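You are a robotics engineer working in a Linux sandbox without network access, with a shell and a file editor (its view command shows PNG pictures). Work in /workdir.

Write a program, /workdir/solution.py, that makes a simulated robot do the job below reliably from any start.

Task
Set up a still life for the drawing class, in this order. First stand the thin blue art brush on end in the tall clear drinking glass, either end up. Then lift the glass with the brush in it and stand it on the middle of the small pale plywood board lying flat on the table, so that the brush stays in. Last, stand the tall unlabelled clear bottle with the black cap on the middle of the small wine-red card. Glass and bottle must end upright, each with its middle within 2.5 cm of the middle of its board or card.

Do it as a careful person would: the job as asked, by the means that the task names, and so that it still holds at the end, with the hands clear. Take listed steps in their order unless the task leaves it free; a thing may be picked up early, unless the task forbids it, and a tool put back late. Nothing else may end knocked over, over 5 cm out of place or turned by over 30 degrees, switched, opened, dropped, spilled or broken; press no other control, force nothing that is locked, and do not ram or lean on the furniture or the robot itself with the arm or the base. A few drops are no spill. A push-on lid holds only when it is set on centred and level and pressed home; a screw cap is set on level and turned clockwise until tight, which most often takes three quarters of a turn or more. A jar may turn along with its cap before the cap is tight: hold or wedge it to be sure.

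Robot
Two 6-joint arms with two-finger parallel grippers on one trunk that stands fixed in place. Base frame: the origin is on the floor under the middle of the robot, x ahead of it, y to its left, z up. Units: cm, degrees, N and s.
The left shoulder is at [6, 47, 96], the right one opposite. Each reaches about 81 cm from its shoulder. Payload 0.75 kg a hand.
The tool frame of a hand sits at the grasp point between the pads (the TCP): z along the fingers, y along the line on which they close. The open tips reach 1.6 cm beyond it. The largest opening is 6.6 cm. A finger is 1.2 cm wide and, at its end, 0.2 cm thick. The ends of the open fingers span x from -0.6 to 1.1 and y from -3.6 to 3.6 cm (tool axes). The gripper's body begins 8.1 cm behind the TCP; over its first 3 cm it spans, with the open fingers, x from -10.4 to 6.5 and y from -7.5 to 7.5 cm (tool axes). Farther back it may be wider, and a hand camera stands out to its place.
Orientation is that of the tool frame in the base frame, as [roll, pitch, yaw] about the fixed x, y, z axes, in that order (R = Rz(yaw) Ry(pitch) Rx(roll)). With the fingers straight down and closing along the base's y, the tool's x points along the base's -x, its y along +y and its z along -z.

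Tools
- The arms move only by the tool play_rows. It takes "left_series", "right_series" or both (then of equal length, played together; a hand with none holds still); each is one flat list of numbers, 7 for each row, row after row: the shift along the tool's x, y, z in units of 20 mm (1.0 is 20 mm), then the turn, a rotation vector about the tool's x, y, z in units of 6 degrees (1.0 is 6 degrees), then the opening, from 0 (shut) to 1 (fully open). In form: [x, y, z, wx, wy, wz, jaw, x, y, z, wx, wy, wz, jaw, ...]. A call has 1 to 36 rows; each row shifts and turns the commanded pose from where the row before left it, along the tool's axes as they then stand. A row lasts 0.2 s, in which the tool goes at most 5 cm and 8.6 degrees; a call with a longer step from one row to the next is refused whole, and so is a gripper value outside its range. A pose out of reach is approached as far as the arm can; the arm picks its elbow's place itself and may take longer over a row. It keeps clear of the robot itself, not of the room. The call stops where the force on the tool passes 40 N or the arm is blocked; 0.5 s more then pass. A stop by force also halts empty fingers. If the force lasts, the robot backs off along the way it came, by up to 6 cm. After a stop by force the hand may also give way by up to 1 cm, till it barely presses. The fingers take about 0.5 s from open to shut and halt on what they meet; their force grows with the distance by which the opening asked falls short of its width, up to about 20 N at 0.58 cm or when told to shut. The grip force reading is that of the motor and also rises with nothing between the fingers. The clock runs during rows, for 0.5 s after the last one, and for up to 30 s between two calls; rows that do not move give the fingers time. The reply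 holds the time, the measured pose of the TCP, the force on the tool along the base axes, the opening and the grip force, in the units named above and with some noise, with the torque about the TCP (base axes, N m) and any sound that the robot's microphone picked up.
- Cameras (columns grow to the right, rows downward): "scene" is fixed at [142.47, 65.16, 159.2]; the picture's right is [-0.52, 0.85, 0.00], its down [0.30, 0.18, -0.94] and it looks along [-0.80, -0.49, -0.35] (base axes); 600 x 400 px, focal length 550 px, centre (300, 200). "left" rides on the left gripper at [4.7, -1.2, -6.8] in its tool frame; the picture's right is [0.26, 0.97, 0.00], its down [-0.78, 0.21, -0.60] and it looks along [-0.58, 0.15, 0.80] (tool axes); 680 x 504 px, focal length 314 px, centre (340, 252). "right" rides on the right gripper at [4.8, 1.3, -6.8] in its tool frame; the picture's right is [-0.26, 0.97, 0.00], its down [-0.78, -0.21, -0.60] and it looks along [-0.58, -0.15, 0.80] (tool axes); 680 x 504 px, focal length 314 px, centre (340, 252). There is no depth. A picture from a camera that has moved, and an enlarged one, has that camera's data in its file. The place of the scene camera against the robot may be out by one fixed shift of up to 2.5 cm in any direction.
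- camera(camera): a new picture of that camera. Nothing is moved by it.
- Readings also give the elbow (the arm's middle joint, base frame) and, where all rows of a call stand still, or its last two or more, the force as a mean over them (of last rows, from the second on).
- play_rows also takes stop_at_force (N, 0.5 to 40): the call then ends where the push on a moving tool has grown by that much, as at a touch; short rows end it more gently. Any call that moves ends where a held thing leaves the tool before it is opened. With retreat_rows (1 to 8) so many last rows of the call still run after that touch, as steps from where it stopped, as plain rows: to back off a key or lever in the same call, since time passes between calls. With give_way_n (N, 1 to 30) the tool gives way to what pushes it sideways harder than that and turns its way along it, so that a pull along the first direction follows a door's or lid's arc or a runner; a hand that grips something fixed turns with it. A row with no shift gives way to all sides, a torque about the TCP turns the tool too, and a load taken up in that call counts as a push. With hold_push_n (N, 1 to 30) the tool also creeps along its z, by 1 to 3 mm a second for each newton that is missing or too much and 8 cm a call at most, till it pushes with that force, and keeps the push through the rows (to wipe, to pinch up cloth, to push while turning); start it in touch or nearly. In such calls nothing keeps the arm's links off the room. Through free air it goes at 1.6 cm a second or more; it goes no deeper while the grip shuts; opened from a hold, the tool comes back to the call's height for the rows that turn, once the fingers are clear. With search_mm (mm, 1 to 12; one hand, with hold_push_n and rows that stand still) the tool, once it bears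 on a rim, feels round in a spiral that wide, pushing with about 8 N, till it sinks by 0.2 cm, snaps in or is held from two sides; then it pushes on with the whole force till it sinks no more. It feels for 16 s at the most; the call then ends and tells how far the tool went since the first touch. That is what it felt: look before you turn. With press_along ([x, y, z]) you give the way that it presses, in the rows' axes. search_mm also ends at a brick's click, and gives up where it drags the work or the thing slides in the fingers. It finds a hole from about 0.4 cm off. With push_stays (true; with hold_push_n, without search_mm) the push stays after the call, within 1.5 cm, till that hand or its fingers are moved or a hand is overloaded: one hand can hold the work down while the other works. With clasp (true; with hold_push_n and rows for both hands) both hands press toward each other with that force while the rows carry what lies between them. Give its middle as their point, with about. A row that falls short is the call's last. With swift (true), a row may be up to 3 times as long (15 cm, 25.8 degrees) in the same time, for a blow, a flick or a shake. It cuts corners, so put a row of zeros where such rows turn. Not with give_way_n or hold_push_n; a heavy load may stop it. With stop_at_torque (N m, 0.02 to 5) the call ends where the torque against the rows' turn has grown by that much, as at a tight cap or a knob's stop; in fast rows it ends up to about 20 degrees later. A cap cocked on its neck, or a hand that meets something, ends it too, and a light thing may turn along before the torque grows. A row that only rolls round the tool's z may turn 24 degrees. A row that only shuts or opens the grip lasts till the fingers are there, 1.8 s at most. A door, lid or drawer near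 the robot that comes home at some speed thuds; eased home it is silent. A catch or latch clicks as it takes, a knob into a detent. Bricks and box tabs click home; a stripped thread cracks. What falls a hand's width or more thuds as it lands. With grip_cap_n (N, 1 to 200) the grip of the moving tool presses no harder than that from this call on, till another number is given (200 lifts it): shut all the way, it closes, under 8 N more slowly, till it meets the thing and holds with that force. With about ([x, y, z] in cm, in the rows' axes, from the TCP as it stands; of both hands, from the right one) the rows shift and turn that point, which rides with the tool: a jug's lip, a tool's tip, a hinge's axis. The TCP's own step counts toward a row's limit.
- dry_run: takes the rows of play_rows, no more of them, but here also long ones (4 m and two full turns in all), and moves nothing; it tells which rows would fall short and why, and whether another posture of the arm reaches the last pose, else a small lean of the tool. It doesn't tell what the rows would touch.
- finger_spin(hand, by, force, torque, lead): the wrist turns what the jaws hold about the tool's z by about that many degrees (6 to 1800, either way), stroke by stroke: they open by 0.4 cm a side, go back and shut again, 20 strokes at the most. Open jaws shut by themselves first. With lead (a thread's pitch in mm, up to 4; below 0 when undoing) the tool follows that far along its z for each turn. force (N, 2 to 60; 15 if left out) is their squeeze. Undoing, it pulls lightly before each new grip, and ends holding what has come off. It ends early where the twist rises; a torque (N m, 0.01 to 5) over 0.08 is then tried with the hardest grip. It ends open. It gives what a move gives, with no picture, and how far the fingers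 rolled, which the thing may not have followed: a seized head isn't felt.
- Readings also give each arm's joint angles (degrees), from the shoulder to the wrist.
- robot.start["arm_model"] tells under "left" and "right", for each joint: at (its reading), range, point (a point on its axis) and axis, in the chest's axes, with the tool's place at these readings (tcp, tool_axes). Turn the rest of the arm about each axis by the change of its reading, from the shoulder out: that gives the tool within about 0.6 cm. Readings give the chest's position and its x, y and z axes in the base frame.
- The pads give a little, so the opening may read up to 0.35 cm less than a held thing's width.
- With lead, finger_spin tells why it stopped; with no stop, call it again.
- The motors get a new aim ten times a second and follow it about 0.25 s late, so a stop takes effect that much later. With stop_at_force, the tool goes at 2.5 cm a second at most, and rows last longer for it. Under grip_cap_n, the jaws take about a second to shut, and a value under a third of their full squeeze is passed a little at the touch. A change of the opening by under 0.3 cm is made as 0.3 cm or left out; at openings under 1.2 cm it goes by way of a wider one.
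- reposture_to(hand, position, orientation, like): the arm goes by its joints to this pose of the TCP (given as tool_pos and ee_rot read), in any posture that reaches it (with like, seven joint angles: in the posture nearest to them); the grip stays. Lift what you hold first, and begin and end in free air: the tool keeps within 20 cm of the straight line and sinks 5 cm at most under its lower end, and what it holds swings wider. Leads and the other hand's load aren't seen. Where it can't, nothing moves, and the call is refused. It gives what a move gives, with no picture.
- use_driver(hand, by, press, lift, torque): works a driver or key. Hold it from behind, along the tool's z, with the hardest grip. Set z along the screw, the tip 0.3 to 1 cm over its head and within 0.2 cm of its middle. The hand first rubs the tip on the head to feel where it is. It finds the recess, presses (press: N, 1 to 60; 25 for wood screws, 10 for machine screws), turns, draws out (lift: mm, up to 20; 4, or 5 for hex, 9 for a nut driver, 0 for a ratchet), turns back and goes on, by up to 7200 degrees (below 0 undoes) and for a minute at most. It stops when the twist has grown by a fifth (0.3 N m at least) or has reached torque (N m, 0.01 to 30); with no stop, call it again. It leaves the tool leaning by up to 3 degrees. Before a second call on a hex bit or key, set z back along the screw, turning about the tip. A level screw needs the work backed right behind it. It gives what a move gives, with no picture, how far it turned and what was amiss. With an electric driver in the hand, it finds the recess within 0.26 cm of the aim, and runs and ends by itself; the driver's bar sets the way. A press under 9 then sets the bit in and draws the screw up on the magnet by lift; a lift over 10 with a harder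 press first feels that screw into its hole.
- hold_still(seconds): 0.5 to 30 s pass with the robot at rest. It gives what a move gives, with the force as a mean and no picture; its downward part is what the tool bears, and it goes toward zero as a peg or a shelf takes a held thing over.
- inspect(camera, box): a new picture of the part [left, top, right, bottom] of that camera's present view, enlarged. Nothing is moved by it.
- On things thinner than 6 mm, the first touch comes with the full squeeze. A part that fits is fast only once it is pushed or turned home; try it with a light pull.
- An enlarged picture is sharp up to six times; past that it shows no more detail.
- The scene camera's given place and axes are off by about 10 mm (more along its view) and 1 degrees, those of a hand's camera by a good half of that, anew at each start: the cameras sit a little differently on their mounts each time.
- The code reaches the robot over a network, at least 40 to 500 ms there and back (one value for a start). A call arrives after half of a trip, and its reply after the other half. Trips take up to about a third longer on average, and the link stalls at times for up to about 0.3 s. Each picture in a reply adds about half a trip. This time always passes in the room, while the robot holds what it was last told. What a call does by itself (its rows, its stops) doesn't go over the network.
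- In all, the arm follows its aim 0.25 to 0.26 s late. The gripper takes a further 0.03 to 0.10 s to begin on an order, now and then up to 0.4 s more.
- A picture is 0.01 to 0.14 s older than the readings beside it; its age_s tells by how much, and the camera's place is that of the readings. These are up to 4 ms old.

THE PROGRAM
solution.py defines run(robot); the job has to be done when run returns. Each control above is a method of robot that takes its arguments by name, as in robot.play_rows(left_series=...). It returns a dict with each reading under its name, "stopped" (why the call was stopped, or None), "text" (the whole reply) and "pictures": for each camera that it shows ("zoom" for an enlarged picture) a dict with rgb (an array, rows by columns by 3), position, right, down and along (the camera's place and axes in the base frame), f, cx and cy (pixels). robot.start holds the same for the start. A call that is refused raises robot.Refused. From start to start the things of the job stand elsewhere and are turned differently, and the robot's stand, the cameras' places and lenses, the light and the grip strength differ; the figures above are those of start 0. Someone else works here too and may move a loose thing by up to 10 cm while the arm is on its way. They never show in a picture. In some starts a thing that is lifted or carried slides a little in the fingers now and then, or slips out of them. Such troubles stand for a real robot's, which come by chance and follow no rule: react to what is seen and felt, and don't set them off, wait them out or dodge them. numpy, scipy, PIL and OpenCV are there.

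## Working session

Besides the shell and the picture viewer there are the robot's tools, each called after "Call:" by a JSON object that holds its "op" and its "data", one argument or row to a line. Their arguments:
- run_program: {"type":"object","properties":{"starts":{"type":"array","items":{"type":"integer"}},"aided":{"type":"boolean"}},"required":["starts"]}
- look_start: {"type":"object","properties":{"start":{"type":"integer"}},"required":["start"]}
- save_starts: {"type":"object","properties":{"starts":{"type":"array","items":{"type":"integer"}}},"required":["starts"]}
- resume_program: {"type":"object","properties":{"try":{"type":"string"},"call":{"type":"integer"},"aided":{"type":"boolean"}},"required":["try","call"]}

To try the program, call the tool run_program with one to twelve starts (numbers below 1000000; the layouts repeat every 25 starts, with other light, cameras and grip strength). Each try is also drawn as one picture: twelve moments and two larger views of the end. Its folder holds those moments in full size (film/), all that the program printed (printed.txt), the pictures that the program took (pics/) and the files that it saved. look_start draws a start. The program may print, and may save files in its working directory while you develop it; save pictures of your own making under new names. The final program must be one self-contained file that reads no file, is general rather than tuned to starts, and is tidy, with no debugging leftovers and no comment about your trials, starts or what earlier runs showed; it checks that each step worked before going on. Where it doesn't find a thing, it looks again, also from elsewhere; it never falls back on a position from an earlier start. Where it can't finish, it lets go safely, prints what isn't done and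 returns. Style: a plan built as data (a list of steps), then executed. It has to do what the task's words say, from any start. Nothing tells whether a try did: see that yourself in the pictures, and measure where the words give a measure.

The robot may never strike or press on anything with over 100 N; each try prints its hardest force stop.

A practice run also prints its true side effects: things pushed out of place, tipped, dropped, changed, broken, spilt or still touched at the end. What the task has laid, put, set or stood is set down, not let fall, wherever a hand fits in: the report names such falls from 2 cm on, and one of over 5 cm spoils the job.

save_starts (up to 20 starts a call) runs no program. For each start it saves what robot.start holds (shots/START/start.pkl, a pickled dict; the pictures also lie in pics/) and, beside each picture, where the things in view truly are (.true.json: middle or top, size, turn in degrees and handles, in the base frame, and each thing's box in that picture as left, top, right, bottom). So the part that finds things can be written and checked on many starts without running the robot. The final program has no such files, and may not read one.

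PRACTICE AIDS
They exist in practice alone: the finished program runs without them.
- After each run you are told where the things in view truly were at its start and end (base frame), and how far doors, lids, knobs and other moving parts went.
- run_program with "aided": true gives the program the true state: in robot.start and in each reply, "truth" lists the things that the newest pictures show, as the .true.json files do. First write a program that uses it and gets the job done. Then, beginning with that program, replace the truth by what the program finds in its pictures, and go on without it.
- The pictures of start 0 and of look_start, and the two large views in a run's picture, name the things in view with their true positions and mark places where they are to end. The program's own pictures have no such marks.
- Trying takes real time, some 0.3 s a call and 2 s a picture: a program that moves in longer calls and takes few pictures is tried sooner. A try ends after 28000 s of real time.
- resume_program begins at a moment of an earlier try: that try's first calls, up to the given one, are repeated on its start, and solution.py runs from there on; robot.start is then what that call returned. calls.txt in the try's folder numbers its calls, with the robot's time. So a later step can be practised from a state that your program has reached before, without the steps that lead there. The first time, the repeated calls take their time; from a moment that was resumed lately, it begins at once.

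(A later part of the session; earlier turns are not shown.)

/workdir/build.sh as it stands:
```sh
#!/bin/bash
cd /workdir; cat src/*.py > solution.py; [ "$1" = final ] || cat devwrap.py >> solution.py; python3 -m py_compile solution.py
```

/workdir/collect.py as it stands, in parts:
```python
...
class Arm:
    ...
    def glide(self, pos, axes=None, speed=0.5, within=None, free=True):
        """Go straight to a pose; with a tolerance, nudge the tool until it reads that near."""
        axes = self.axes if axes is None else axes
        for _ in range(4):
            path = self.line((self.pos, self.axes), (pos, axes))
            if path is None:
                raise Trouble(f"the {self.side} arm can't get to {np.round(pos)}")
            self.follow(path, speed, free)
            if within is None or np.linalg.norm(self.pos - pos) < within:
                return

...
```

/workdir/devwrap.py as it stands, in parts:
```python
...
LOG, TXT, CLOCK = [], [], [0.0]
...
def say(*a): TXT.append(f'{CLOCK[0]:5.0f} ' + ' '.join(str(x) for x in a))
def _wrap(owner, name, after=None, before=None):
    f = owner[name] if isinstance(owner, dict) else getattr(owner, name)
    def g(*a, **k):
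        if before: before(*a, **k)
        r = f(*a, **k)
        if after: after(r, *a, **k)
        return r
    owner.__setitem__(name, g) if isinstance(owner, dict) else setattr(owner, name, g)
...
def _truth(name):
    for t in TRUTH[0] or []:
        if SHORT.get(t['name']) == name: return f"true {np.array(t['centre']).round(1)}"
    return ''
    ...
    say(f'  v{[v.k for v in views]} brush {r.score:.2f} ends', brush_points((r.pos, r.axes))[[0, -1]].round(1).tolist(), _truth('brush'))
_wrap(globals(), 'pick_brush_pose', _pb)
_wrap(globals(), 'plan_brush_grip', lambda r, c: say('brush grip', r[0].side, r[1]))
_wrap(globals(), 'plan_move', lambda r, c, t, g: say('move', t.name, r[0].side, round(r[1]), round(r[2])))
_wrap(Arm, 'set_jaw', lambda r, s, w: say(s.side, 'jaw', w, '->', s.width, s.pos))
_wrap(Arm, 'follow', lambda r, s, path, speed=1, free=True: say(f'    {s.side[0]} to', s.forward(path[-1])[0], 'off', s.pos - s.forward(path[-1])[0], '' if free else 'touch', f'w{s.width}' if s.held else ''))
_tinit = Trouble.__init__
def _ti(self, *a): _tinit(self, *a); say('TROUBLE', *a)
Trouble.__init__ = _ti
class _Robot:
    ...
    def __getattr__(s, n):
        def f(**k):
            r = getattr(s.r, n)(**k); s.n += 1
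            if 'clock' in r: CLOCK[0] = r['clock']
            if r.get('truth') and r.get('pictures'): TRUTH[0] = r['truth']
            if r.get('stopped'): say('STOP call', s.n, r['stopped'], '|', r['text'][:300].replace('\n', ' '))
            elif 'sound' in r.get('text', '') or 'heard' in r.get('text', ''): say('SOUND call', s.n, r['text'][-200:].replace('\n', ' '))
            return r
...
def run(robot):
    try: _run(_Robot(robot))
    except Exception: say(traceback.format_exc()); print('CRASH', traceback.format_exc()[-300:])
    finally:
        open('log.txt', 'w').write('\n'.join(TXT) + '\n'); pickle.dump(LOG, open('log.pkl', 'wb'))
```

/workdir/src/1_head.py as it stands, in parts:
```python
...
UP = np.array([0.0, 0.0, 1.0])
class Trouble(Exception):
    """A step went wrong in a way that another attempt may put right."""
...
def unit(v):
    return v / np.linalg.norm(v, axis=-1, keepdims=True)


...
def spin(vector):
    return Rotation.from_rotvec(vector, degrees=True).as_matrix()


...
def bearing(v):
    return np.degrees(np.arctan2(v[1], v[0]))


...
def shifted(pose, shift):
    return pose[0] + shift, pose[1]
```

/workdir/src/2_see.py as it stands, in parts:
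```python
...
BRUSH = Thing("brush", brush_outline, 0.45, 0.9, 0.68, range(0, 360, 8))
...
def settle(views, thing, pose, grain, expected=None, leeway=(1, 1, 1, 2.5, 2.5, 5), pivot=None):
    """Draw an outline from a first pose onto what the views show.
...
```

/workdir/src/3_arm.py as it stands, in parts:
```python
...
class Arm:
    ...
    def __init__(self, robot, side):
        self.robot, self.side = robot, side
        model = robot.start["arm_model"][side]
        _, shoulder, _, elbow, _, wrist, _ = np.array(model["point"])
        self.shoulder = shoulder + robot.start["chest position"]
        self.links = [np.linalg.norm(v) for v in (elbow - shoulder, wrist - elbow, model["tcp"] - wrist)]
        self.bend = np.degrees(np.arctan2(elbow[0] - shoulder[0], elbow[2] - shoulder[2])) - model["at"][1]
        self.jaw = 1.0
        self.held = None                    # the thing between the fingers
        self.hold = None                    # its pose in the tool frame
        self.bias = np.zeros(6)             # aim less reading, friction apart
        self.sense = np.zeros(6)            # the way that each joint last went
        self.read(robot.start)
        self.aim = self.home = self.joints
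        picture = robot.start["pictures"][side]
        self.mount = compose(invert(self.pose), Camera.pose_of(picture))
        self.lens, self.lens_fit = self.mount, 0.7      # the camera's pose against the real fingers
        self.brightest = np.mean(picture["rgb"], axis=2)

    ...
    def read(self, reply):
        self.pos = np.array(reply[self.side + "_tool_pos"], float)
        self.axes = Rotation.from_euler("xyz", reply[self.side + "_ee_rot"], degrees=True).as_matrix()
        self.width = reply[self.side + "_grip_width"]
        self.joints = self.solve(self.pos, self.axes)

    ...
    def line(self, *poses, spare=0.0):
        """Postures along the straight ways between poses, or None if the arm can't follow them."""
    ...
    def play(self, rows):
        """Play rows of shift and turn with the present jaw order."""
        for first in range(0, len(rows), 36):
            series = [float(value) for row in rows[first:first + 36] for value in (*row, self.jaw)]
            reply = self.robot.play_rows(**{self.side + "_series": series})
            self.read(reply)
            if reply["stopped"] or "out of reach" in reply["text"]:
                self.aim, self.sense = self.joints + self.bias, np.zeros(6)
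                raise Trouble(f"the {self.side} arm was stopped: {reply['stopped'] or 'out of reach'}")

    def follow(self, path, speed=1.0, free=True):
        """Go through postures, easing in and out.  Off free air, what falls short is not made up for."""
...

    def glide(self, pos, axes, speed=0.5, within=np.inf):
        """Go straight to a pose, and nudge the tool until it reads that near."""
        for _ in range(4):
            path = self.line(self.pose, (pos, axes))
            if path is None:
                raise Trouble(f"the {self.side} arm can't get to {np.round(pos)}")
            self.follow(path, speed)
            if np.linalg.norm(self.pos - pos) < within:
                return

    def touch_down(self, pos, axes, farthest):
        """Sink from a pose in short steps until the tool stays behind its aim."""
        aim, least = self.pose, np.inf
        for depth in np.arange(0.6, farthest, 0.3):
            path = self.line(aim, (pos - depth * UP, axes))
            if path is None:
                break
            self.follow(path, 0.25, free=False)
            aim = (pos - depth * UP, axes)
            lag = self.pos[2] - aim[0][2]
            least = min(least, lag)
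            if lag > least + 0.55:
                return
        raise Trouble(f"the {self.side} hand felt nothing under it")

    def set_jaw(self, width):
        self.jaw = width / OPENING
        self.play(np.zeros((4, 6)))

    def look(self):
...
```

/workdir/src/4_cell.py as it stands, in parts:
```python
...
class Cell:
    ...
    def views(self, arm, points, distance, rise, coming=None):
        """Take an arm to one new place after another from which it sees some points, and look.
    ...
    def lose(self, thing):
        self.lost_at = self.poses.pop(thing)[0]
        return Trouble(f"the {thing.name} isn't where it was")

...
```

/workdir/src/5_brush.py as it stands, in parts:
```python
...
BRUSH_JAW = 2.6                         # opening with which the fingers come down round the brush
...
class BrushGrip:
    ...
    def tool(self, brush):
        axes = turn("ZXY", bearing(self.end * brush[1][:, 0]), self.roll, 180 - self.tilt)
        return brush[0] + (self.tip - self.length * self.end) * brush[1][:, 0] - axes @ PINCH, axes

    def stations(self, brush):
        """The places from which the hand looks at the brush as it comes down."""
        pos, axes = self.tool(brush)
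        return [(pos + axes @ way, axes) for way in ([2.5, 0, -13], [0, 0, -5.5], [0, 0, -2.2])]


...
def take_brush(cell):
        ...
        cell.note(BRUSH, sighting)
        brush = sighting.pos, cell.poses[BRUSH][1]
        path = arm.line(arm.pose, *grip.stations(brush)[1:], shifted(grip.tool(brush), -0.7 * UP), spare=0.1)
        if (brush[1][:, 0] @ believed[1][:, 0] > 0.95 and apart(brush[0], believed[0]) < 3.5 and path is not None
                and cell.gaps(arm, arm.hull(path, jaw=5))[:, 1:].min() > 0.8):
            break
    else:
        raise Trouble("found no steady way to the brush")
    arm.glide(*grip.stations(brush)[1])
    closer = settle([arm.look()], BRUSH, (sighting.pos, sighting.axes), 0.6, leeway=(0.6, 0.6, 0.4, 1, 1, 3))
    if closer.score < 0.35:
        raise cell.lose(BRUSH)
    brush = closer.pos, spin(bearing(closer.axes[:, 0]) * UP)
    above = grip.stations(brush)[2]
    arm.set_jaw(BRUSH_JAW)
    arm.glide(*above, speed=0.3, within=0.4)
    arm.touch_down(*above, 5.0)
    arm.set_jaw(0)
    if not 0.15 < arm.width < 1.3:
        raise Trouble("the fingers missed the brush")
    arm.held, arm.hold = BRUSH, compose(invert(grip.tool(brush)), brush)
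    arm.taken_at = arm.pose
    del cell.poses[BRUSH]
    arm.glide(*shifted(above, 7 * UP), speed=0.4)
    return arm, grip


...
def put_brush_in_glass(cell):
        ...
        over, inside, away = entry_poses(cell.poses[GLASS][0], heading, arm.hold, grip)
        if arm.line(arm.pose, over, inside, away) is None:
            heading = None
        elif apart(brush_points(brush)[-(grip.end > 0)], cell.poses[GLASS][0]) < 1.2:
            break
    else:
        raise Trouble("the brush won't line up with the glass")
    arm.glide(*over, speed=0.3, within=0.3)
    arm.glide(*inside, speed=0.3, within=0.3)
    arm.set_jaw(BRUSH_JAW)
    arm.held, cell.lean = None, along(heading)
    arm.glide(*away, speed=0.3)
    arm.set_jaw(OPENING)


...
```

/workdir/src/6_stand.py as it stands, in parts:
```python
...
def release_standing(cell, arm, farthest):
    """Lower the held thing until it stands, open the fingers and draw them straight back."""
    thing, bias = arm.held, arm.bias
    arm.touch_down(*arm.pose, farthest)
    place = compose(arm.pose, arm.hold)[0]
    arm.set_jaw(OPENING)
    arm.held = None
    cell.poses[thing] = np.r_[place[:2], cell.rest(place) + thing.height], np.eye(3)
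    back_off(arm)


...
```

View /workdir/v/a.png

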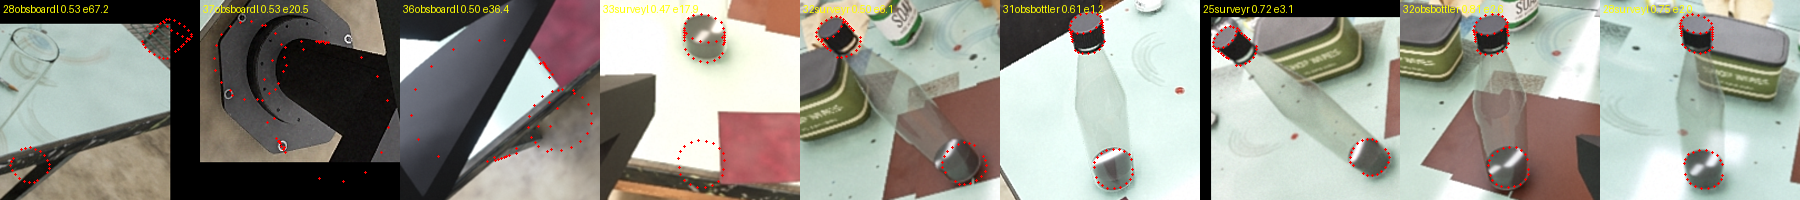

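```bash
cd /workdir && python3 - <<'EOF'
p='src/3_arm.py'; s=open(p).read()
a=s.index('    def touch_down'); b=s.index('    def set_jaw')
s=s[:a]+'''    def touch_down(self, pose, farthest, way=-UP):
        """Sink from a pose in short steps until the tool stays behind its aim."""
        aim, least = self.pose, np.inf
        for depth in np.arange(0.6, farthest, 0.3):
            path = self.line(aim, shifted(pose, depth * way))
            if path is None:
                break
            self.follow(path, 0.25, free=False)
            aim = shifted(pose, depth * way)
            lag = self.pos[2] - aim[0][2]
            least = min(least, lag)
            if lag > least + 0.5:
                return
        raise Trouble(f"the {self.side} hand felt nothing under it")

'''+s[b:]
s=s.replace('''        self.hold = None                    # its pose in the tool frame
''','''        self.hold = None                    # its pose in the tool frame
        self.taken_at = None                # the tool's pose when it was gripped
''')
open(p,'w').write(s)
p='src/5_brush.py'; s=open(p).read()
a=s.index('    arm.glide(*grip.stations(brush)[1])'); b=s.index('    if not 0.15 < arm.width')
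s=s[:a]+'''    for station, jaw, leeway in ((1, BRUSH_JAW, (0.6, 0.6, 0.5, 1, 1, 3)), (2, None, (0.3, 0.3, 0.2, 0.5, 0.5, 1))):
        arm.glide(*grip.stations(brush)[station], speed=0.35)
        sighting = settle([arm.look()], BRUSH, (sighting.pos, sighting.axes), 0.5, leeway=leeway)
        if sighting.score < 0.3:
            raise cell.lose(BRUSH)
        brush = sighting.pos, spin(bearing(sighting.axes[:, 0]) * UP)
        if jaw:
            arm.set_jaw(jaw)
    pos, axes = grip.tool(brush)
    down = unit(axes[:, 1] * axes[2, 1] - UP)
    above = pos - 1.5 * down, axes
    arm.glide(*above, speed=0.25)
    arm.touch_down(above, 5.0, down)
    arm.set_jaw(1.5)
    arm.set_jaw(0)
'''+s[b:]
open(p,'w').write(s)
p='src/6_stand.py'; s=open(p).read()
s=s.replace("arm.touch_down(*arm.pose, farthest)","arm.touch_down(arm.pose, farthest)")
open(p,'w').write(s)
p='devwrap.py'; s=open(p).read()
s=s.replace("_wrap(globals(), 'pick_brush_pose', _pb)","""_wrap(globals(), 'pick_brush_pose', _pb)
import sys
def _st(r, views, thing, *a, **k):
    if sys._getframe(2).f_code.co_name not in ('search', '<genexpr>', 'pick_brush_pose'):
        LOG.append(('search', views[0].k, (views[0].eye, views[0].axes), thing.name, None, a, k, (r.pos, r.axes, r.score)))
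        say(f'  v{views[0].k} settle {thing.name} {r.score:.2f} {r.pos} yaw {bearing(r.axes[:, 0]):.1f} lean {np.degrees(r.axes[:2, 2]).round(1)}', _truth(thing.name))
_wrap(globals(), 'settle', _st)""")
s=s.replace("print('CRASH', traceback.format_exc()[-300:])","print('CRASH', traceback.format_exc()[-100:])")
open(p,'w').write(s)
EOF
./build.sh
```

```text
(no output)
```

Call:
{"op": "run_program", "data": {
  "starts": [0,4],
  "aided": true
}}

```text
start 0: the program ran to its end; ended at 89 s after 35 calls; force stops 0; side effects: none; picture: runs/010_start0/film.png
truly, at the start (base frame, cm): art brush middle [61.5, -28.0, 90.5], turned 131.0 degrees; tall glass middle [45.2, -28.2, 97.5], turned -54.0 degrees; rough plywood blank middle [55.5, -5.3, 90.9], turned 3.0 degrees; drawing ink bottle middle [61.5, 12.9, 101.4], turned -41.0 degrees; book cover board middle [45.7, 14.1, 90.1], turned -173.0 degrees
truly, at the end (base frame, cm): art brush middle [46.0, -26.7, 102.3], turned -110.0 degrees; tall glass middle [45.2, -28.2, 97.5], turned -54.0 degrees; rough plywood blank middle [55.5, -5.3, 90.9], turned 3.0 degrees; drawing ink bottle middle [61.5, 12.9, 101.4], turned -41.0 degrees; book cover board middle [45.7, 14.1, 90.1], turned -173.0 degrees; lino brayer roller middle [82.5, -26.4, 92.0], turned to -4.0 degrees (shut 0.0, open 360.0); lino brayer middle [82.9, -35.6, 94.0], turned -88.0 degrees; lid middle [61.5, 12.9, 112.3], turned -41.0 degrees
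truly, parts that move: lino brayer roller turns from 0 (shut) to 360 (open) degrees: -4 at the start, -4 to -4 on the way, -4 at the end; wide brayer roller turns from 0 (shut) to 360 (open) degrees: -1.5 at the start, -1.5 to -1.5 on the way, -1.5 at the end
CRASH  {reply['stopped'] or 'out of reach'}")
<run_path>.Trouble: the right arm was stopped: out of reach

start 4: the program ran to its end; ended at 47 s after 13 calls; force stops 0; side effects: brush jar art brush3 was dragged, not carried; picture: runs/010_start4/film.png
truly, at the start (base frame, cm): art brush middle [64.0, -30.1, 90.5], turned 53.0 degrees; tall glass middle [55.5, -14.7, 97.5], turned -132.0 degrees; rough plywood blank middle [53.5, 6.3, 90.9], turned 67.0 degrees; drawing ink bottle middle [58.7, 34.3, 101.4], turned 12.0 degrees; book cover board middle [46.5, 29.8, 90.1], turned 3.0 degrees; lid middle [58.7, 34.3, 112.3], turned 12.0 degrees
truly, at the end (base frame, cm): art brush middle [70.8, -29.7, 90.4], turned 47.0 degrees; tall glass middle [55.5, -14.7, 97.5], turned -132.0 degrees; rough plywood blank middle [53.5, 6.3, 90.9], turned 67.0 degrees; drawing ink bottle middle [58.7, 34.3, 101.4], turned 12.0 degrees; book cover board middle [46.5, 29.8, 90.1], turned 3.0 degrees; lino brayer middle [82.9, -25.6, 94.0], turned -88.0 degrees; lino brayer roller middle [82.5, -16.4, 92.0], turned to -4.0 degrees (shut 0.0, open 360.0); lid middle [58.7, 34.3, 112.3], turned 12.0 degrees; wide brayer roller middle [95.5, -23.5, 93.6], turned to -1.5 degrees (shut 0.0, open 360.0); thin printing paper middle [80.0, -69.0, 90.0], its own corners [[71.5, -76.6, 90.0], [85.3, -79.1, 90.0], [88.5, -61.4, 90.0], [74.7, -58.9, 90.0]], 100% lying open
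truly, parts that move: lino brayer roller turns from 0 (shut) to 360 (open) degrees: -4 at the start, -4 to -4 on the way, -4 at the end; wide brayer roller turns from 0 (shut) to 360 (open) degrees: -1.5 at the start, -1.5 to -1.5 on the way, -1.5 at the end
CRASH line 908, in take_brush
    raise cell.lose(BRUSH)
<run_path>.Trouble: the brush isn't where it was
```

```bash
cd /workdir && cut -c1-190 runs/010_start0/log.txt | grep -v '^ *File\|^    [a-z~]' ; cut -c1-190 runs/010_start4/log.txt| grep -v '^ *File\|^    [a-z~]'
```

```text
    2     r to [ 31.41 -36.49 128.69] off [-0.03  0.2  -0.3 ]  
    2   v0 glass wide 0.93 [ 44.43 -28.89 104.22] lean [0.9 0.7] place [ 44.9 -28.6 104.7]  true [ 45.2 -28.2  97.5]
    2   v0 board wide 0.89 [55.61 -5.39 91.37] lean [ 0.9 -0.3] place [56.2 -5.6 91.7]  true [55.5 -5.3 90.9]
    2   v0 card wide 0.91 [47.1  16.35 88.65] lean [1.6 0.8] place [48.3 16.9 90.1]  true [45.7 14.1 90.1]
    2   v0 bottle wide 0.20 [ 61.75 -18.13 111.22] lean [0.9 0.5] place [ 62.1 -18.  112. ] NO true [ 61.5  12.9 101.4]
    2   v0 brush wide 0.80 [ 62.54 -31.14  90.41] lean [ 0.1 -0.1] place [ 62.6 -31.2  90.4]  true [ 61.5 -28.   90.5]
   12     l to [ 37.11  34.09 128.81] off [ 0.43 -0.31 -0.4 ]  
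   12   v1 bottle wide 0.65 [ 62.66  12.71 112.25] lean [-1.4 -2.4] place [ 62.2  11.9 112.4]  true [ 61.5  12.9 101.4]
   16     l to [ 29.99  47.05 115.76] off [-0.16 -0.07  0.18]  
   16 brush grip right BrushGrip(end=1, length=16.6, tilt=-15, roll=-8)
   22     r to [ 61.63 -33.23 104.51] off [ 0.38 -0.31 -0.41]  
   22   v2 brush near 1.00 [ 63.15 -30.36  90.34] lean [-0.   0.1] place [ 63.1 -30.3  90.4]  true [ 61.5 -28.   90.5]
   24     r to [ 62.77 -31.3   96.59] off [-0.09 -0.21 -0.31]  
   24   v3 settle brush 1.00 [ 63.17 -30.37  90.35] yaw 128.2 lean [-0.   0.1] true [ 61.5 -28.   90.5]
   26 right jaw 2.6 -> 2.61 [ 62.61 -31.44  96.22]
   28     r to [ 63.67 -31.71  93.45] off [-0.1   0.06 -0.37]  
   28   v4 settle brush 0.75 [ 63.2  -30.25  90.42] yaw 128.1 lean [-0.  0.] true [ 61.5 -28.   90.5]
   30     r to [ 64.12 -31.97  92.89] off [-0.03 -0.13  0.18]  
   31     r to [ 64.18 -31.92  92.3 ] off [ 0.07 -0.19  0.07] touch 
   32     r to [ 64.21 -31.9   92.  ] off [ 0.13 -0.16 -0.01] touch 
   33     r to [ 64.25 -31.87  91.7 ] off [ 0.09 -0.21  0.02] touch 
   34     r to [ 64.28 -31.85  91.41] off [ 0.09 -0.22  0.3 ] touch 
   36     r to [ 64.31 -31.82  91.11] off [ 0.11 -0.22  0.59] touch 
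   37 right jaw 1.5 -> 1.6 [ 64.41 -32.06  91.57]
   39 right jaw 0 -> 0.51 [ 64.45 -32.07  91.51]
   41     r to [ 64.12 -31.97  99.89] off [ 0.04 -0.04 -0.09]  w0.47
   56     r to [ 45.51 -27.58 123.58] off [-0.15  0.01  0.54]  w0.47
   57     r to [ 45.51 -27.58 123.58] off [ 0.09 -0.04 -0.15]  w0.47
   63     l to [ 40.17  -5.37 121.75] off [ 0.38 -0.14 -0.8 ]  
   63   v5 glass near 0.87 [ 46.28 -27.96 104.27] lean [-3.1 -1.2] place [ 45.  -28.5 104.7]  true [ 45.2 -28.2  97.5]
   77     l to [ 22.38 -16.17 117.44] off [ 0.09 -0.05 -0.64]  
   77   v6 glass near 0.82 [ 43.95 -29.76 106.97] lean [-3.7 -0.5] place [ 42.9 -29.9 105.4]  true [ 45.2 -28.2  97.5]
   77   v[6, 5] brush 0.49 ends [[45.7, -27.0, 129.9], [44.3, -29.2, 107.5]] true [ 45.7 -27.6 118.5]
   79     r to [ 46.34 -26.77 123.4 ] off [-0.04  0.07  0.08]  w0.47
   83     r to [ 45.8  -27.61 107.7 ] off [ 0.04 -0.02  0.39]  w0.47
   85     r to [ 45.8  -27.61 107.7 ] off [ 0.09 -0.06  0.39]  w0.51
   86     r to [ 45.8  -27.61 107.7 ] off [ 0.06 -0.03  0.39]  w0.47
   87     r to [ 45.8  -27.61 107.7 ] off [ 0.04 -0.04  0.39]  w0.47
   89 TROUBLE the right arm was stopped: out of reach
   89 Traceback (most recent call last):
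         ~~~~^^^^^^^^^^^^^^^
<run_path>.Trouble: the right arm was stopped: out of reach

    2     r to [ 31.42 -36.48 128.7 ] off [ 0.17  0.26 -0.08]  
    2   v0 glass wide 0.50 [ 67.65 -26.   105.51] lean [-0.5 -0.1] place [ 67.4 -26.1 105.1] NO true [ 55.5 -14.7  97.5]
    2   v0 board wide 0.84 [53.59  8.2  93.61] lean [-0.4 -1.6] place [53.3  7.1 92.1]  true [53.5  6.3 90.9]
    2   v0 card wide 0.58 [46.56 31.87 90.11] lean [0.  0.1] place [46.6 32.  90.3] NO true [46.5 29.8 90.1]
    2   v0 bottle wide 0.27 [ 61.34 -24.5  112.78] lean [-0.5 -0.1] place [ 61.2 -24.5 112.4] NO true [ 58.7  34.3 101.4]
    2   v0 brush wide 1.00 [ 61.56 -31.85  90.41] lean [0. 0.] place [ 61.6 -31.8  90.4]  true [ 64.  -30.1  90.5]
   12     l to [ 37.14  34.08 128.81] off [ 0.32 -0.36 -0.22]  
   12   v1 glass wide 0.81 [ 55.58 -13.12 104.56] lean [-1.4 -1.1] place [ 54.9 -13.7 104.9]  true [ 55.5 -14.7  97.5]
   12   v1 card wide 0.66 [47.27 30.14 89.81] lean [ 0.6 -0.3] place [47.7 29.9 90. ] NO true [46.5 29.8 90.1]
   12   v1 bottle wide 0.72 [ 58.72  34.18 113.  ] lean [-0.7 -1.4] place [ 58.5  33.7 112.7]  true [ 58.7  34.3 101.4]
   24     r to [ 28.92  -0.61 125.87] off [-0.01  0.37 -0.64]  
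   24   v2 card wide 0.53 [44.77 30.97 89.95] lean [0.5 0.1] place [45.2 31.  90.2] NO true [46.5 29.8 90.1]
   31     l to [ 45.36  24.91 125.51] off [ 0.19  0.16 -0.35]  
   31   v3 card wide 0.95 [48.   31.37 89.31] lean [0.8 0.3] place [48.6 31.6 89.3]  true [46.5 29.8 90.1]
   37     l to [ 30.02  47.03 115.76] off [-0.23  0.03  0.06]  
   37 brush grip right BrushGrip(end=1, length=16.6, tilt=15, roll=0)
   44     r to [ 56.41 -38.3  103.49] off [-0.09 -0.37  0.  ]  
   44   v4 brush near 0.87 [ 63.33 -31.1   90.63] lean [-0.2 -0.3] place [ 63.3 -31.2  90.5]  true [ 64.  -30.1  90.5]
   47     r to [ 60.84 -34.12  97.07] off [0.2  0.14 0.14]  
   47   v5 settle brush 0.00 [ 63.33 -31.1   90.63] yaw 50.6 lean [-0.2 -0.3] true [ 69.7 -29.7  90.5]
   47 TROUBLE the brush isn't where it was
   47 Traceback (most recent call last):
         ~~~~^^^^^^^^^^^^^^^
                ~~~~~~~~~~^^^^^^
<run_path>.Trouble: the brush isn't where it was
```

View /workdir/runs/010_start0/film.png

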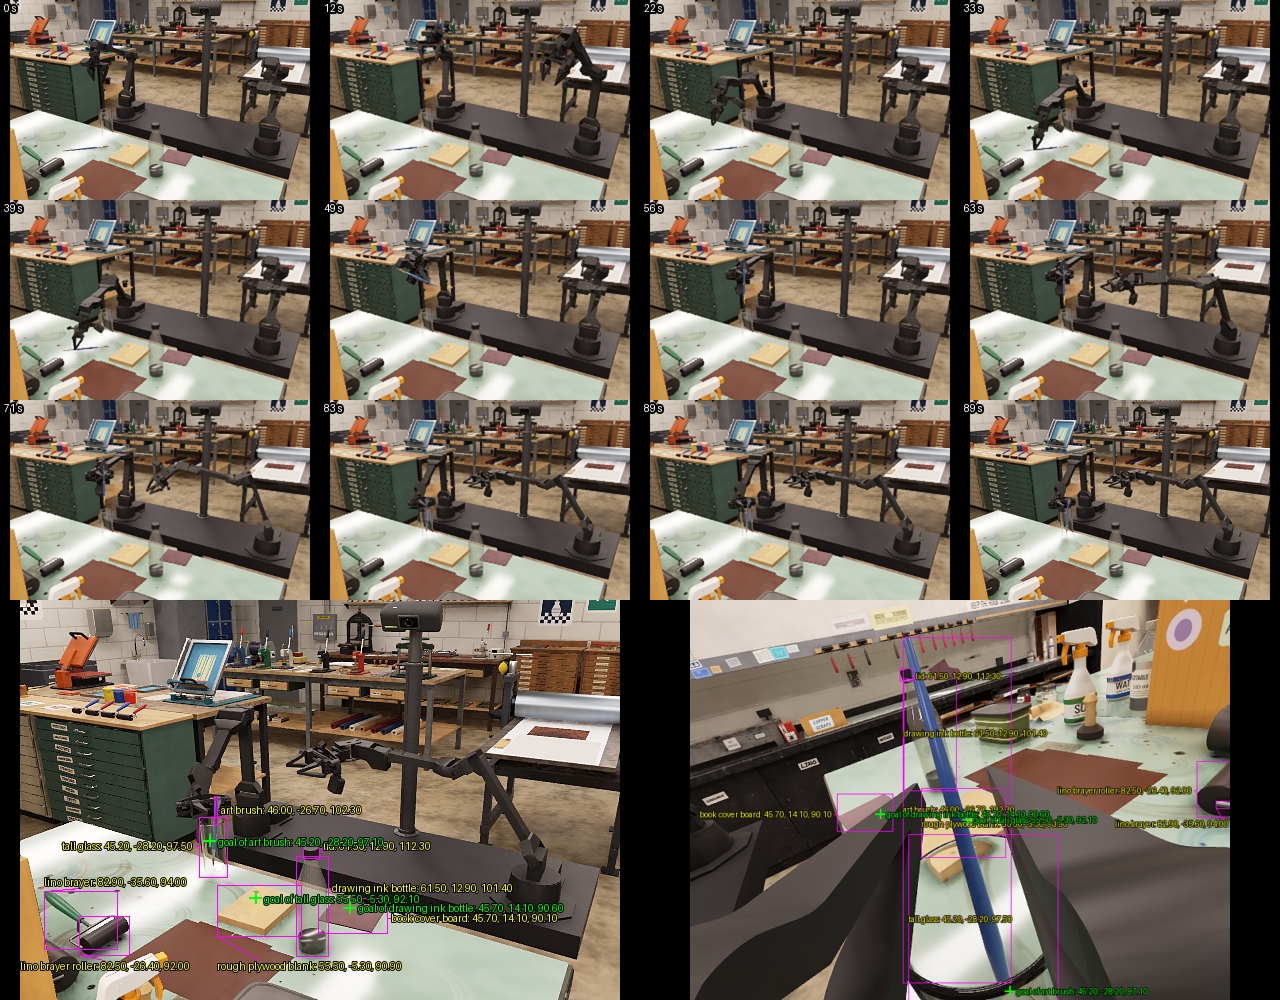

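```bash
cd /workdir && sed -i "s/if r.get('stopped'): say('STOP call', s.n, r\['stopped'\], '|', r\['text'\]\[:300\]/if r.get('stopped') or 'out of reach' in r.get('text', ''): say('STOP call', s.n, r['stopped'], '|', r['text'][:400]/" devwrap.py && grep -n STOP devwrap.py | cut -c1-150; grep -rh "out of reach" runs/00[3-8]*/printed.txt | cut -c1-400 | head -5; OMP_NUM_THREADS=1 python3 sv.py 010_start0 4 5 6 -z 1 -c 3
```

```text
57:            if r.get('stopped') or 'out of reach' in r.get('text', ''): say('STOP call', s.n, r['stopped'], '|', r['text'][:400].replace('\n', ' ')
right hand out of reach, approached as far as the arm can: row 6 (row 6: joint 5 at its end (1 is at the shoulder); short by 2.3 cm and 3.0 degrees)
```

View /workdir/v/a.png

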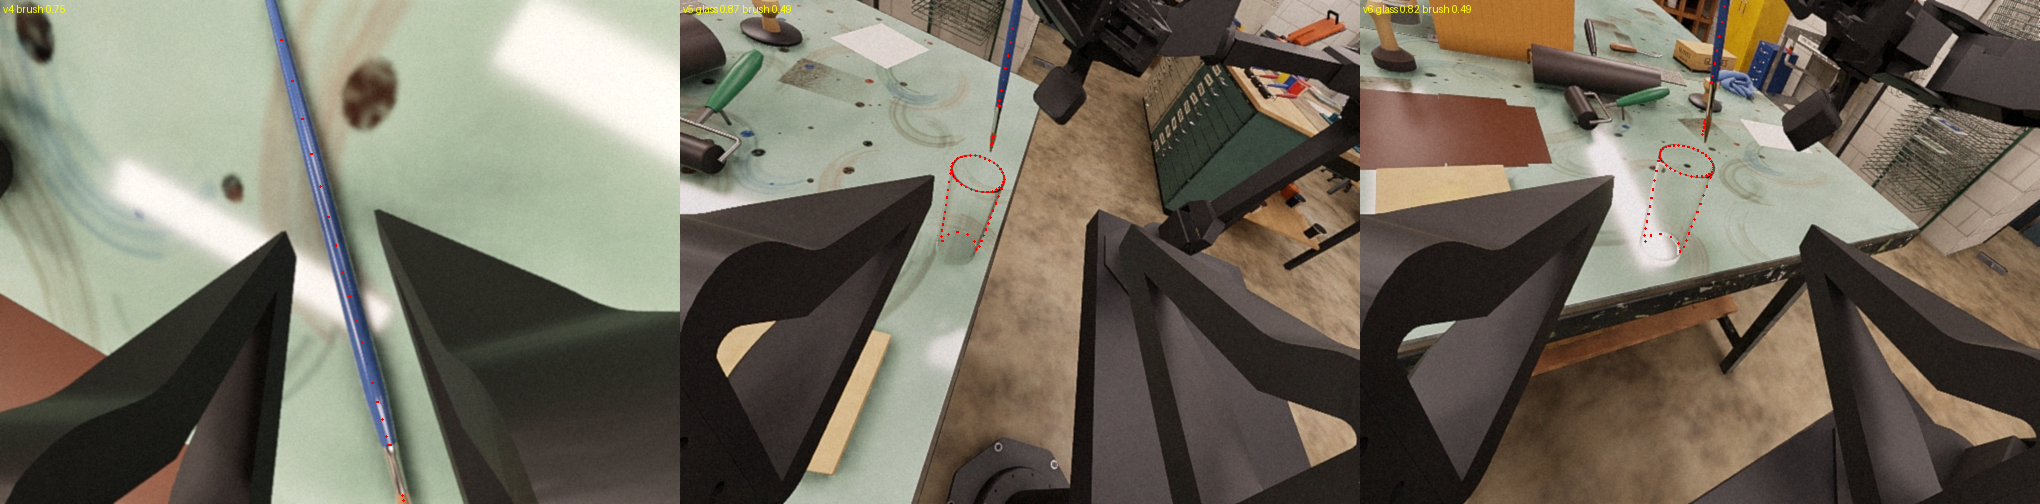

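```bash
cd /workdir && python3 - <<'EOF'
p='src/3_arm.py'; s=open(p).read()
s=s.replace('''    def glide(self, pos, axes, speed=0.5, within=np.inf):''','''    def glide(self, pos, axes, speed=0.5, within=np.inf, free=True):''')
s=s.replace('''            self.follow(path, speed)
            if np.linalg''','''            self.follow(path, speed, free)
            if np.linalg''')
s=s.replace('''            if reply["stopped"] or "out of reach" in reply["text"]:
                self.aim, self.sense = self.joints + self.bias, np.zeros(6)
                raise Trouble(f"the {self.side} arm was stopped: {reply['stopped'] or 'out of reach'}")''','''            if reply["stopped"]:
                self.aim, self.sense = self.joints + self.bias, np.zeros(6)
                raise Trouble(f"the {self.side} arm was stopped: {reply['stopped']}")''')
open(p,'w').write(s)
p='src/5_brush.py'; s=open(p).read()
s=s.replace("arm.glide(*inside, speed=0.3, within=0.3)","arm.glide(*inside, speed=0.3, free=False)")
open(p,'w').write(s)
EOF
cat > lg.sh <<'EOF'
#!/bin/bash
# lg.sh run [from-time]
d=$(ls -d /workdir/runs/$1* | tail -1)
cut -c1-${3:-200} $d/log.txt | grep -v '^ *File\|^    [a-z~]\|^ *[~^]*$' | awk -v t=${2:-0} '($1+0>=t || $1 !~ /^[0-9]+$/)'
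EOF
chmod +x lg.sh; ./build.sh
```

```text
(no output)
```

Call:
{"op": "run_program", "data": {
  "starts": [0],
  "aided": true
}}

```text
start 0: the program ran to its end; ended at 249 s after 109 calls; force stops 0; side effects: none; picture: runs/011_start0/film.png
truly, at the start (base frame, cm): art brush middle [61.5, -28.0, 90.5], turned 131.0 degrees; tall glass middle [45.2, -28.2, 97.5], turned -54.0 degrees; rough plywood blank middle [55.5, -5.3, 90.9], turned 3.0 degrees; drawing ink bottle middle [61.5, 12.9, 101.4], turned -41.0 degrees; book cover board middle [45.7, 14.1, 90.1], turned -173.0 degrees
truly, at the end (base frame, cm): art brush middle [56.8, -1.9, 104.2], turned -111.0 degrees; tall glass middle [56.0, -3.5, 99.3], turned -47.0 degrees; rough plywood blank middle [55.5, -5.3, 90.9], turned 3.0 degrees; drawing ink bottle middle [45.2, 13.9, 101.7], turned -43.0 degrees; book cover board middle [45.7, 14.1, 90.1], turned -173.0 degrees; lid middle [45.2, 13.9, 112.6], turned -43.0 degrees
truly, parts that move: lino brayer roller turns from 0 (shut) to 360 (open) degrees: -4 at the start, -4 to -4 on the way, -4 at the end; wide brayer roller turns from 0 (shut) to 360 (open) degrees: -1.5 at the start, -1.5 to -1.5 on the way, -1.5 at the end; soap spray bottle trigger turns from 0 (shut) to 20 (open) degrees: -0 at the start, -0 to -0 on the way, -0 at the end
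stand the brush in the glass True
stand the glass on the board True
stand the bottle on the card False
```

```bash
cd /workdir && ./lg.sh 011_start0 60
```

```text
   63     l to [ 40.26  -5.56 121.75] off [ 0.29 -0.24 -0.77]  
   63   v5 glass near 0.86 [ 46.28 -28.01 104.28] lean [-2.9 -1.2] place [ 45.1 -28.5 104.7]  true [ 45.2 -28.2  97.5]
   77     l to [ 22.46 -16.35 117.44] off [-0.06 -0.13 -0.6 ]  
   77   v6 glass near 0.83 [ 44.08 -29.83 106.95] lean [-3.7 -0.7] place [ 43.  -30.  105.5]  true [ 45.2 -28.2  97.5]
   77   v[6, 5] brush 0.49 ends [[45.5, -26.8, 130.1], [44.6, -29.6, 107.8]] true [ 45.8 -27.7 118.7]
   79     r to [ 46.48 -27.19 123.13] off [-0.01  0.09 -0.02]  w0.51
   83     r to [ 45.94 -28.03 107.43] off [ 0.01 -0.01  0.63] touch w0.51
   86 right jaw 2.6 -> 2.57 [ 45.95 -28.05 108.06]
   89     r to [ 41.59 -34.75 111.43] off [-0.2   0.13  0.27]  
   90 right jaw 6.6 -> 6.59 [ 41.29 -34.63 111.75]
   93     r to [ 28.65 -43.03 115.26] off [-0.43  0.23 -0.31]  
   93   v7 glass near 0.78 [ 44.62 -27.19 104.9 ] lean [ 0.9 -0.6] place [ 44.9 -27.4 105. ]  true [ 45.2 -28.2  97.5]
  100     r to [ 32.95 -29.22 124.95] off [ 0.34  0.71 -0.14]  
  100   v8 glass near 0.88 [ 44.63 -29.27 104.65] lean [0.4 0.5] place [ 44.8 -29.  104.8]  true [ 45.2 -28.2  97.5]
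  100   v[8, 7] brush 0.75 ends [[47.6, -25.4, 113.6], [44.4, -29.3, 91.7]] true [ 46.4 -26.8 102.4]
  110     l to [ 29.99  47.05 115.76] off [-0.4  -0.05  0.34]  
  110 move glass right -3 4
  117     r to [ 30.98 -28.05 110.5 ] off [-0.08 -0.25 -0.16]  
  117   v9 glass near 0.86 [ 45.8  -29.49 105.23] lean [-1.1 -0.5] place [ 45.6 -29.6 104.8]  true [ 45.2 -28.2  97.5]
  120     r to [ 37.21 -29.1  105.45] off [ 0.1  -0.06 -0.32]  
  120   v10 glass near 0.83 [ 45.75 -29.21 105.43] lean [-1.8 -0.6] place [ 45.6 -29.3 105. ]  true [ 45.2 -28.2  97.5]
  123     r to [ 41.55 -28.66 102.22] off [ 0.04 -0.14 -0.05]  
  123   v11 glass near 0.75 [ 45.61 -29.07 105.5 ] lean [-2.3 -1. ] place [ 45.5 -29.1 105.1]  true [ 45.2 -28.2  97.5]
  126     r to [ 45.51 -28.82 101.88] off [-0.01  0.   -0.08]  
  128 right jaw 0 -> 6.12 [ 45.59 -28.81 101.82]
  130     r to [ 45.59 -28.81 105.12] off [ 0.07 -0.14 -0.51]  w6.12
  131     r to [ 45.59 -28.81 105.12] off [ 0.   -0.06 -0.09]  w6.12
  136     l to [ 52.94  19.25 112.2 ] off [-0.13 -0.12 -0.55]  
  136   v12 board near 0.80 [56.13 -4.38 89.58] lean [-0.4 -3.3] place [55.9 -6.  91.3]  true [55.5 -5.3 90.9]
  142     r to [ 56.27  -5.83 105.12] off [-0.11  0.34 -0.65]  w6.12
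  144     r to [ 56.27  -5.83 105.12] off [ 0.1  -0.08 -1.21]  w6.12
  145     r to [ 56.27  -5.83 105.12] off [ 0.04  0.08 -0.33]  w6.12
  145   v13 board near 0.80 [56.12 -4.35 89.61] lean [-0.4 -3.3] place [55.9 -6.  91.3]  true [55.5 -5.3 90.9]
  145   v13 glass near 0.74 [ 56.07  -7.38 107.45] lean [-1.  -1.3] place [ 55.9  -7.6 108.2]  true [ 56.   -4.9 100.9]
  148     r to [ 56.23  -4.55 105.12] off [-0.12 -0.1   0.89]  w6.12
  149     r to [ 56.23  -4.55 105.12] off [-0.04  0.13  0.25]  w6.12
  149   v14 board near 0.80 [56.12 -4.36 89.6 ] lean [-0.4 -3.3] place [55.9 -6.  91.3]  true [55.5 -5.3 90.9]
  149   v14 glass near 0.68 [ 55.95  -6.25 107.96] lean [-1.8 -1. ] place [ 55.6  -6.4 108.5]  true [ 55.8  -3.6 101.4]
  151     r to [ 56.19  -4.42 104.77] off [0.03 0.03 0.29] touch w6.12
  152     r to [ 56.19  -4.42 104.47] off [0.07 0.07 0.26] touch w6.12
  154     r to [ 56.19  -4.42 104.17] off [-0.   -0.    0.15] touch w6.12
  155     r to [ 56.19  -4.42 103.87] off [-0.03 -0.05  0.06] touch w6.12
  156     r to [ 56.19  -4.42 103.57] off [-0.01 -0.04  0.12] touch w6.12
  157     r to [ 56.19  -4.42 103.27] off [-0.03  0.    0.13] touch w6.12
  158     r to [ 56.19  -4.42 102.97] off [-0.05  0.01  0.44] touch w6.12
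  160     r to [ 56.19  -4.42 102.67] off [-0.04 -0.    0.74] touch w6.12
  161 right jaw 6.6 -> 6.59 [ 56.15  -4.41 103.38]
  163     r to [ 53.15  -4.5  103.68] off [0.02 0.09 0.16]  
  166     r to [ 47.65  -4.66 107.38] off [-0.    0.01  0.11]  
  168     r to [ 35.65  -4.11 115.14] off [-0.12 -0.03  0.48]  
  168   v15 board near 0.84 [55.85 -6.68 91.7 ] lean [0.4 0.5] place [56.1 -6.4 91.9]  true [55.5 -5.3 90.9]
  168   v15 glass near 0.53 [ 62.43  -4.29 108.54] lean [-2.3  2.6] place [ 61.8  -3.6 107.4] NO true [56.  -3.5 99.3]
  181     r to [ 50.98 -25.83 115.14] off [ 0.02 -0.35  0.31]  
  181   v16 board near 0.95 [54.07 -5.04 91.72] lean [ 0.9 -0.1] place [54.5 -5.1 91.7]  true [55.5 -5.3 90.9]
  181   v16 glass near 0.86 [ 57.18  -4.37 106.79] lean [ 0.9 -0.1] place [ 57.4  -4.4 106.8]  true [56.  -3.5 99.3]
  188     r to [ 30.01 -47.   115.72] off [-0.55 -0.04  0.37]  
  188 move bottle left -60 -64
  190     l to [ 55.25  23.95 118.9 ] off [ 0.27 -0.02 -0.46]  
  190   v17 bottle near 0.67 [ 61.39  12.63 110.69] lean [-2.7 -4. ] place [ 60.7  11.6 111.6]  true [ 61.5  12.9 101.4]
  192     l to [ 56.79  19.47 112.84] off [-0.21 -0.08  0.31]  
  192   v18 bottle near 0.66 [ 60.9   12.22 111.12] lean [-3.3 -3.6] place [ 60.4  11.7 111.6]  true [ 61.5  12.9 101.4]
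  195     l to [ 58.56  15.66 109.48] off [ 0.05 -0.04 -0.02]  
  195   v19 bottle near 0.66 [ 60.57  11.86 111.29] lean [-3.6 -3.8] place [ 60.3  11.5 111.7]  true [ 61.5  12.9 101.4]
  198     l to [ 60.44  12.08 109.02] off [-0.07  0.04 -0.17]  
  200 left jaw 0 -> 3.16 [ 60.47  12.09 108.85]
  201     l to [ 60.47  12.09 110.65] off [ 0.09 -0.14 -1.03]  w3.16
  203     l to [ 60.47  12.09 110.65] off [ 0.02 -0.12 -0.55]  w3.16
  204     l to [ 60.47  12.09 110.65] off [-0.01 -0.15 -0.01]  w3.16
  209     r to [ 45.41  -6.58 117.98] off [ 0.14  0.33 -0.7 ]  
  209   v20 card near 0.94 [44.25 14.38 88.7 ] lean [1.3 1.6] place [45.1 15.4 89.3]  true [45.7 14.1 90.1]
  213     l to [ 48.37  16.74 110.65] off [0.03 0.34 0.66]  w3.16
  215     l to [ 48.37  16.74 110.65] off [-0.12  0.09  0.33]  w3.16
  215   v21 card near 0.84 [44.31 14.31 88.89] lean [0.2 1.8] place [44.4 15.4 89.7]  true [45.7 14.1 90.1]
  215   v21 bottle near 0.48 [ 52.59  19.5  113.56] lean [ 0.  -1.6] place [ 52.6  19.2 112.8]  true [ 49.5  17.4 103.7]
  218     l to [ 44.03  13.44 110.65] off [ 0.16 -0.02 -0.12]  w3.16
  219     l to [ 44.03  13.44 110.65] off [-0.07 -0.03 -0.1 ]  w3.16
  219   v22 card near 0.76 [44.26 14.37 88.78] lean [0.2 1.9] place [44.4 15.6 89.6]  true [45.7 14.1 90.1]
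  219   v22 bottle near 0.53 [ 48.57  15.07 115.15] lean [ 1.1 -2.6] place [ 48.8  14.6 114. ]  true [ 45.   14.  103.1]
  221     l to [ 43.96  13.41 109.95] off [-0.11 -0.03  0.31] touch w3.16
  222     l to [ 43.96  13.41 109.65] off [-0.15 -0.03  0.34] touch w3.16
  224     l to [ 43.96  13.41 109.35] off [-0.11 -0.06  0.25] touch w3.16
  225     l to [ 43.96  13.41 109.05] off [-0.09 -0.04  0.41] touch w3.16
  226     l to [ 43.96  13.41 108.75] off [-0.08 -0.04  0.4 ] touch w3.16
  227     l to [ 43.96  13.41 108.45] off [-0.11 -0.04  0.66] touch w3.16
  228     l to [ 43.96  13.41 108.15] off [-0.12 -0.07  0.95] touch w3.16
  230 left jaw 6.6 -> 6.59 [ 43.71  13.26 108.64]
  232     l to [ 42.22  15.86 108.94] off [0.07 0.08 0.49]  
  235     l to [ 39.49  20.64 112.64] off [-0.17  0.05  0.13]  
  236     l to [ 38.72  33.71 116.08] off [-0.16 -0.01  0.31]  
  236   v23 card near 0.53 [44.17 17.39 90.35] lean [0.1 0.2] place [44.2 17.5 90.3]  true [45.7 14.1 90.1]
  236   v23 card wide 0.56 [46.03 15.85 88.64] lean [ 1.6 -1.5] place [47.  14.9 89.5] NO true [45.7 14.1 90.1]
  236   v23 bottle near 0.68 [ 49.01  13.45 110.24] lean [-0.6 -3.7] place [ 48.9  12.6 111.8]  true [ 45.2  13.9 101.7]
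  244     r to [ 30.01 -47.   115.72] off [-0.42 -0.04  0.4 ]  
  249     l to [ 29.99  47.05 115.76] off [ 0.14 -0.06 -0.03]  
```

View /workdir/runs/011_start0/film.png

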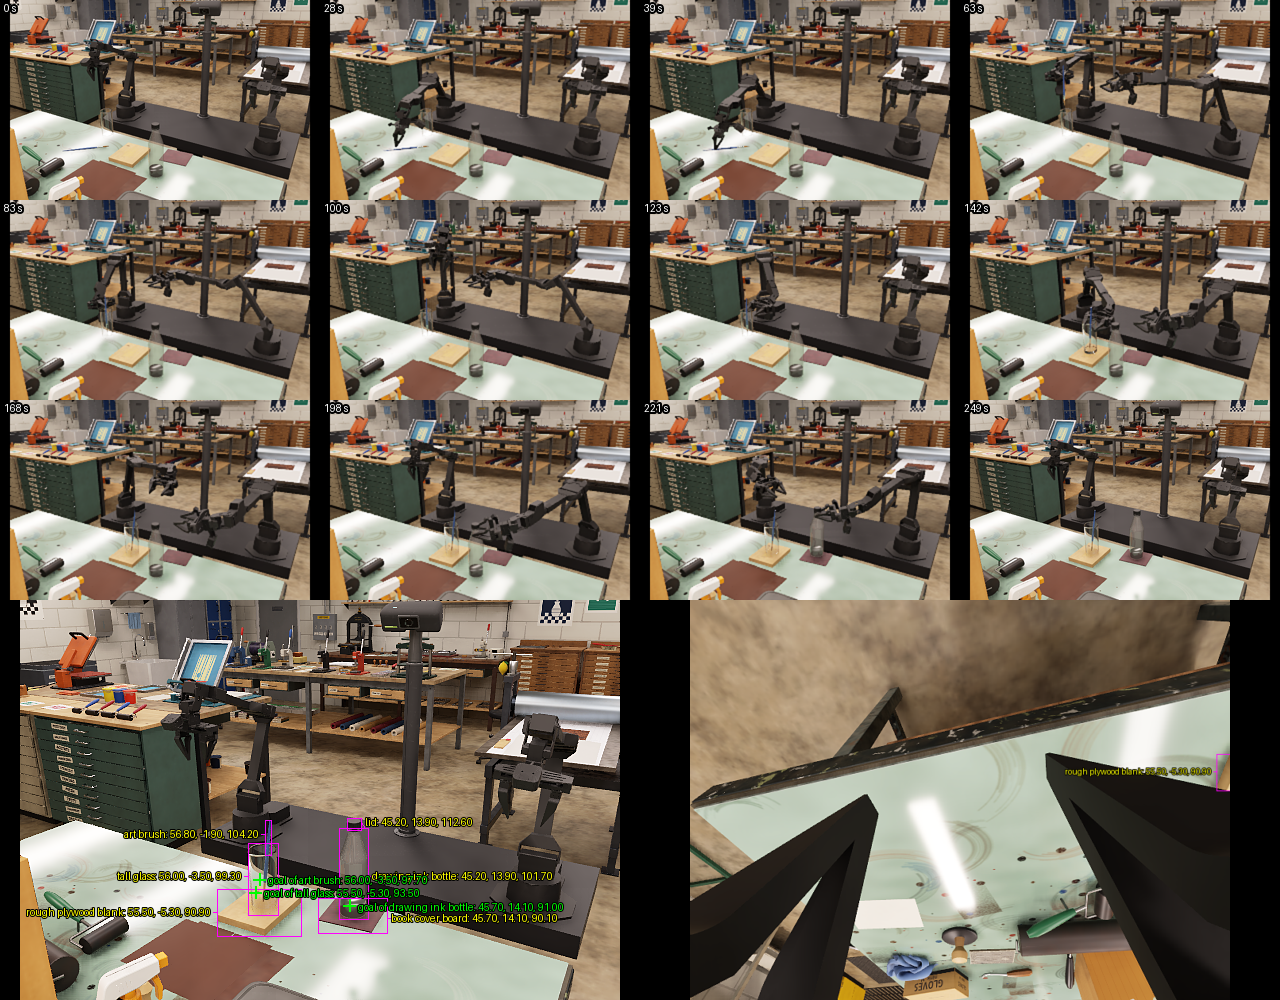

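```bash
cd /workdir && OMP_NUM_THREADS=1 python3 sv.py 011_start0 14 15 16 21 22 23 -z 1 -c 3
```

```text
(no output)
```

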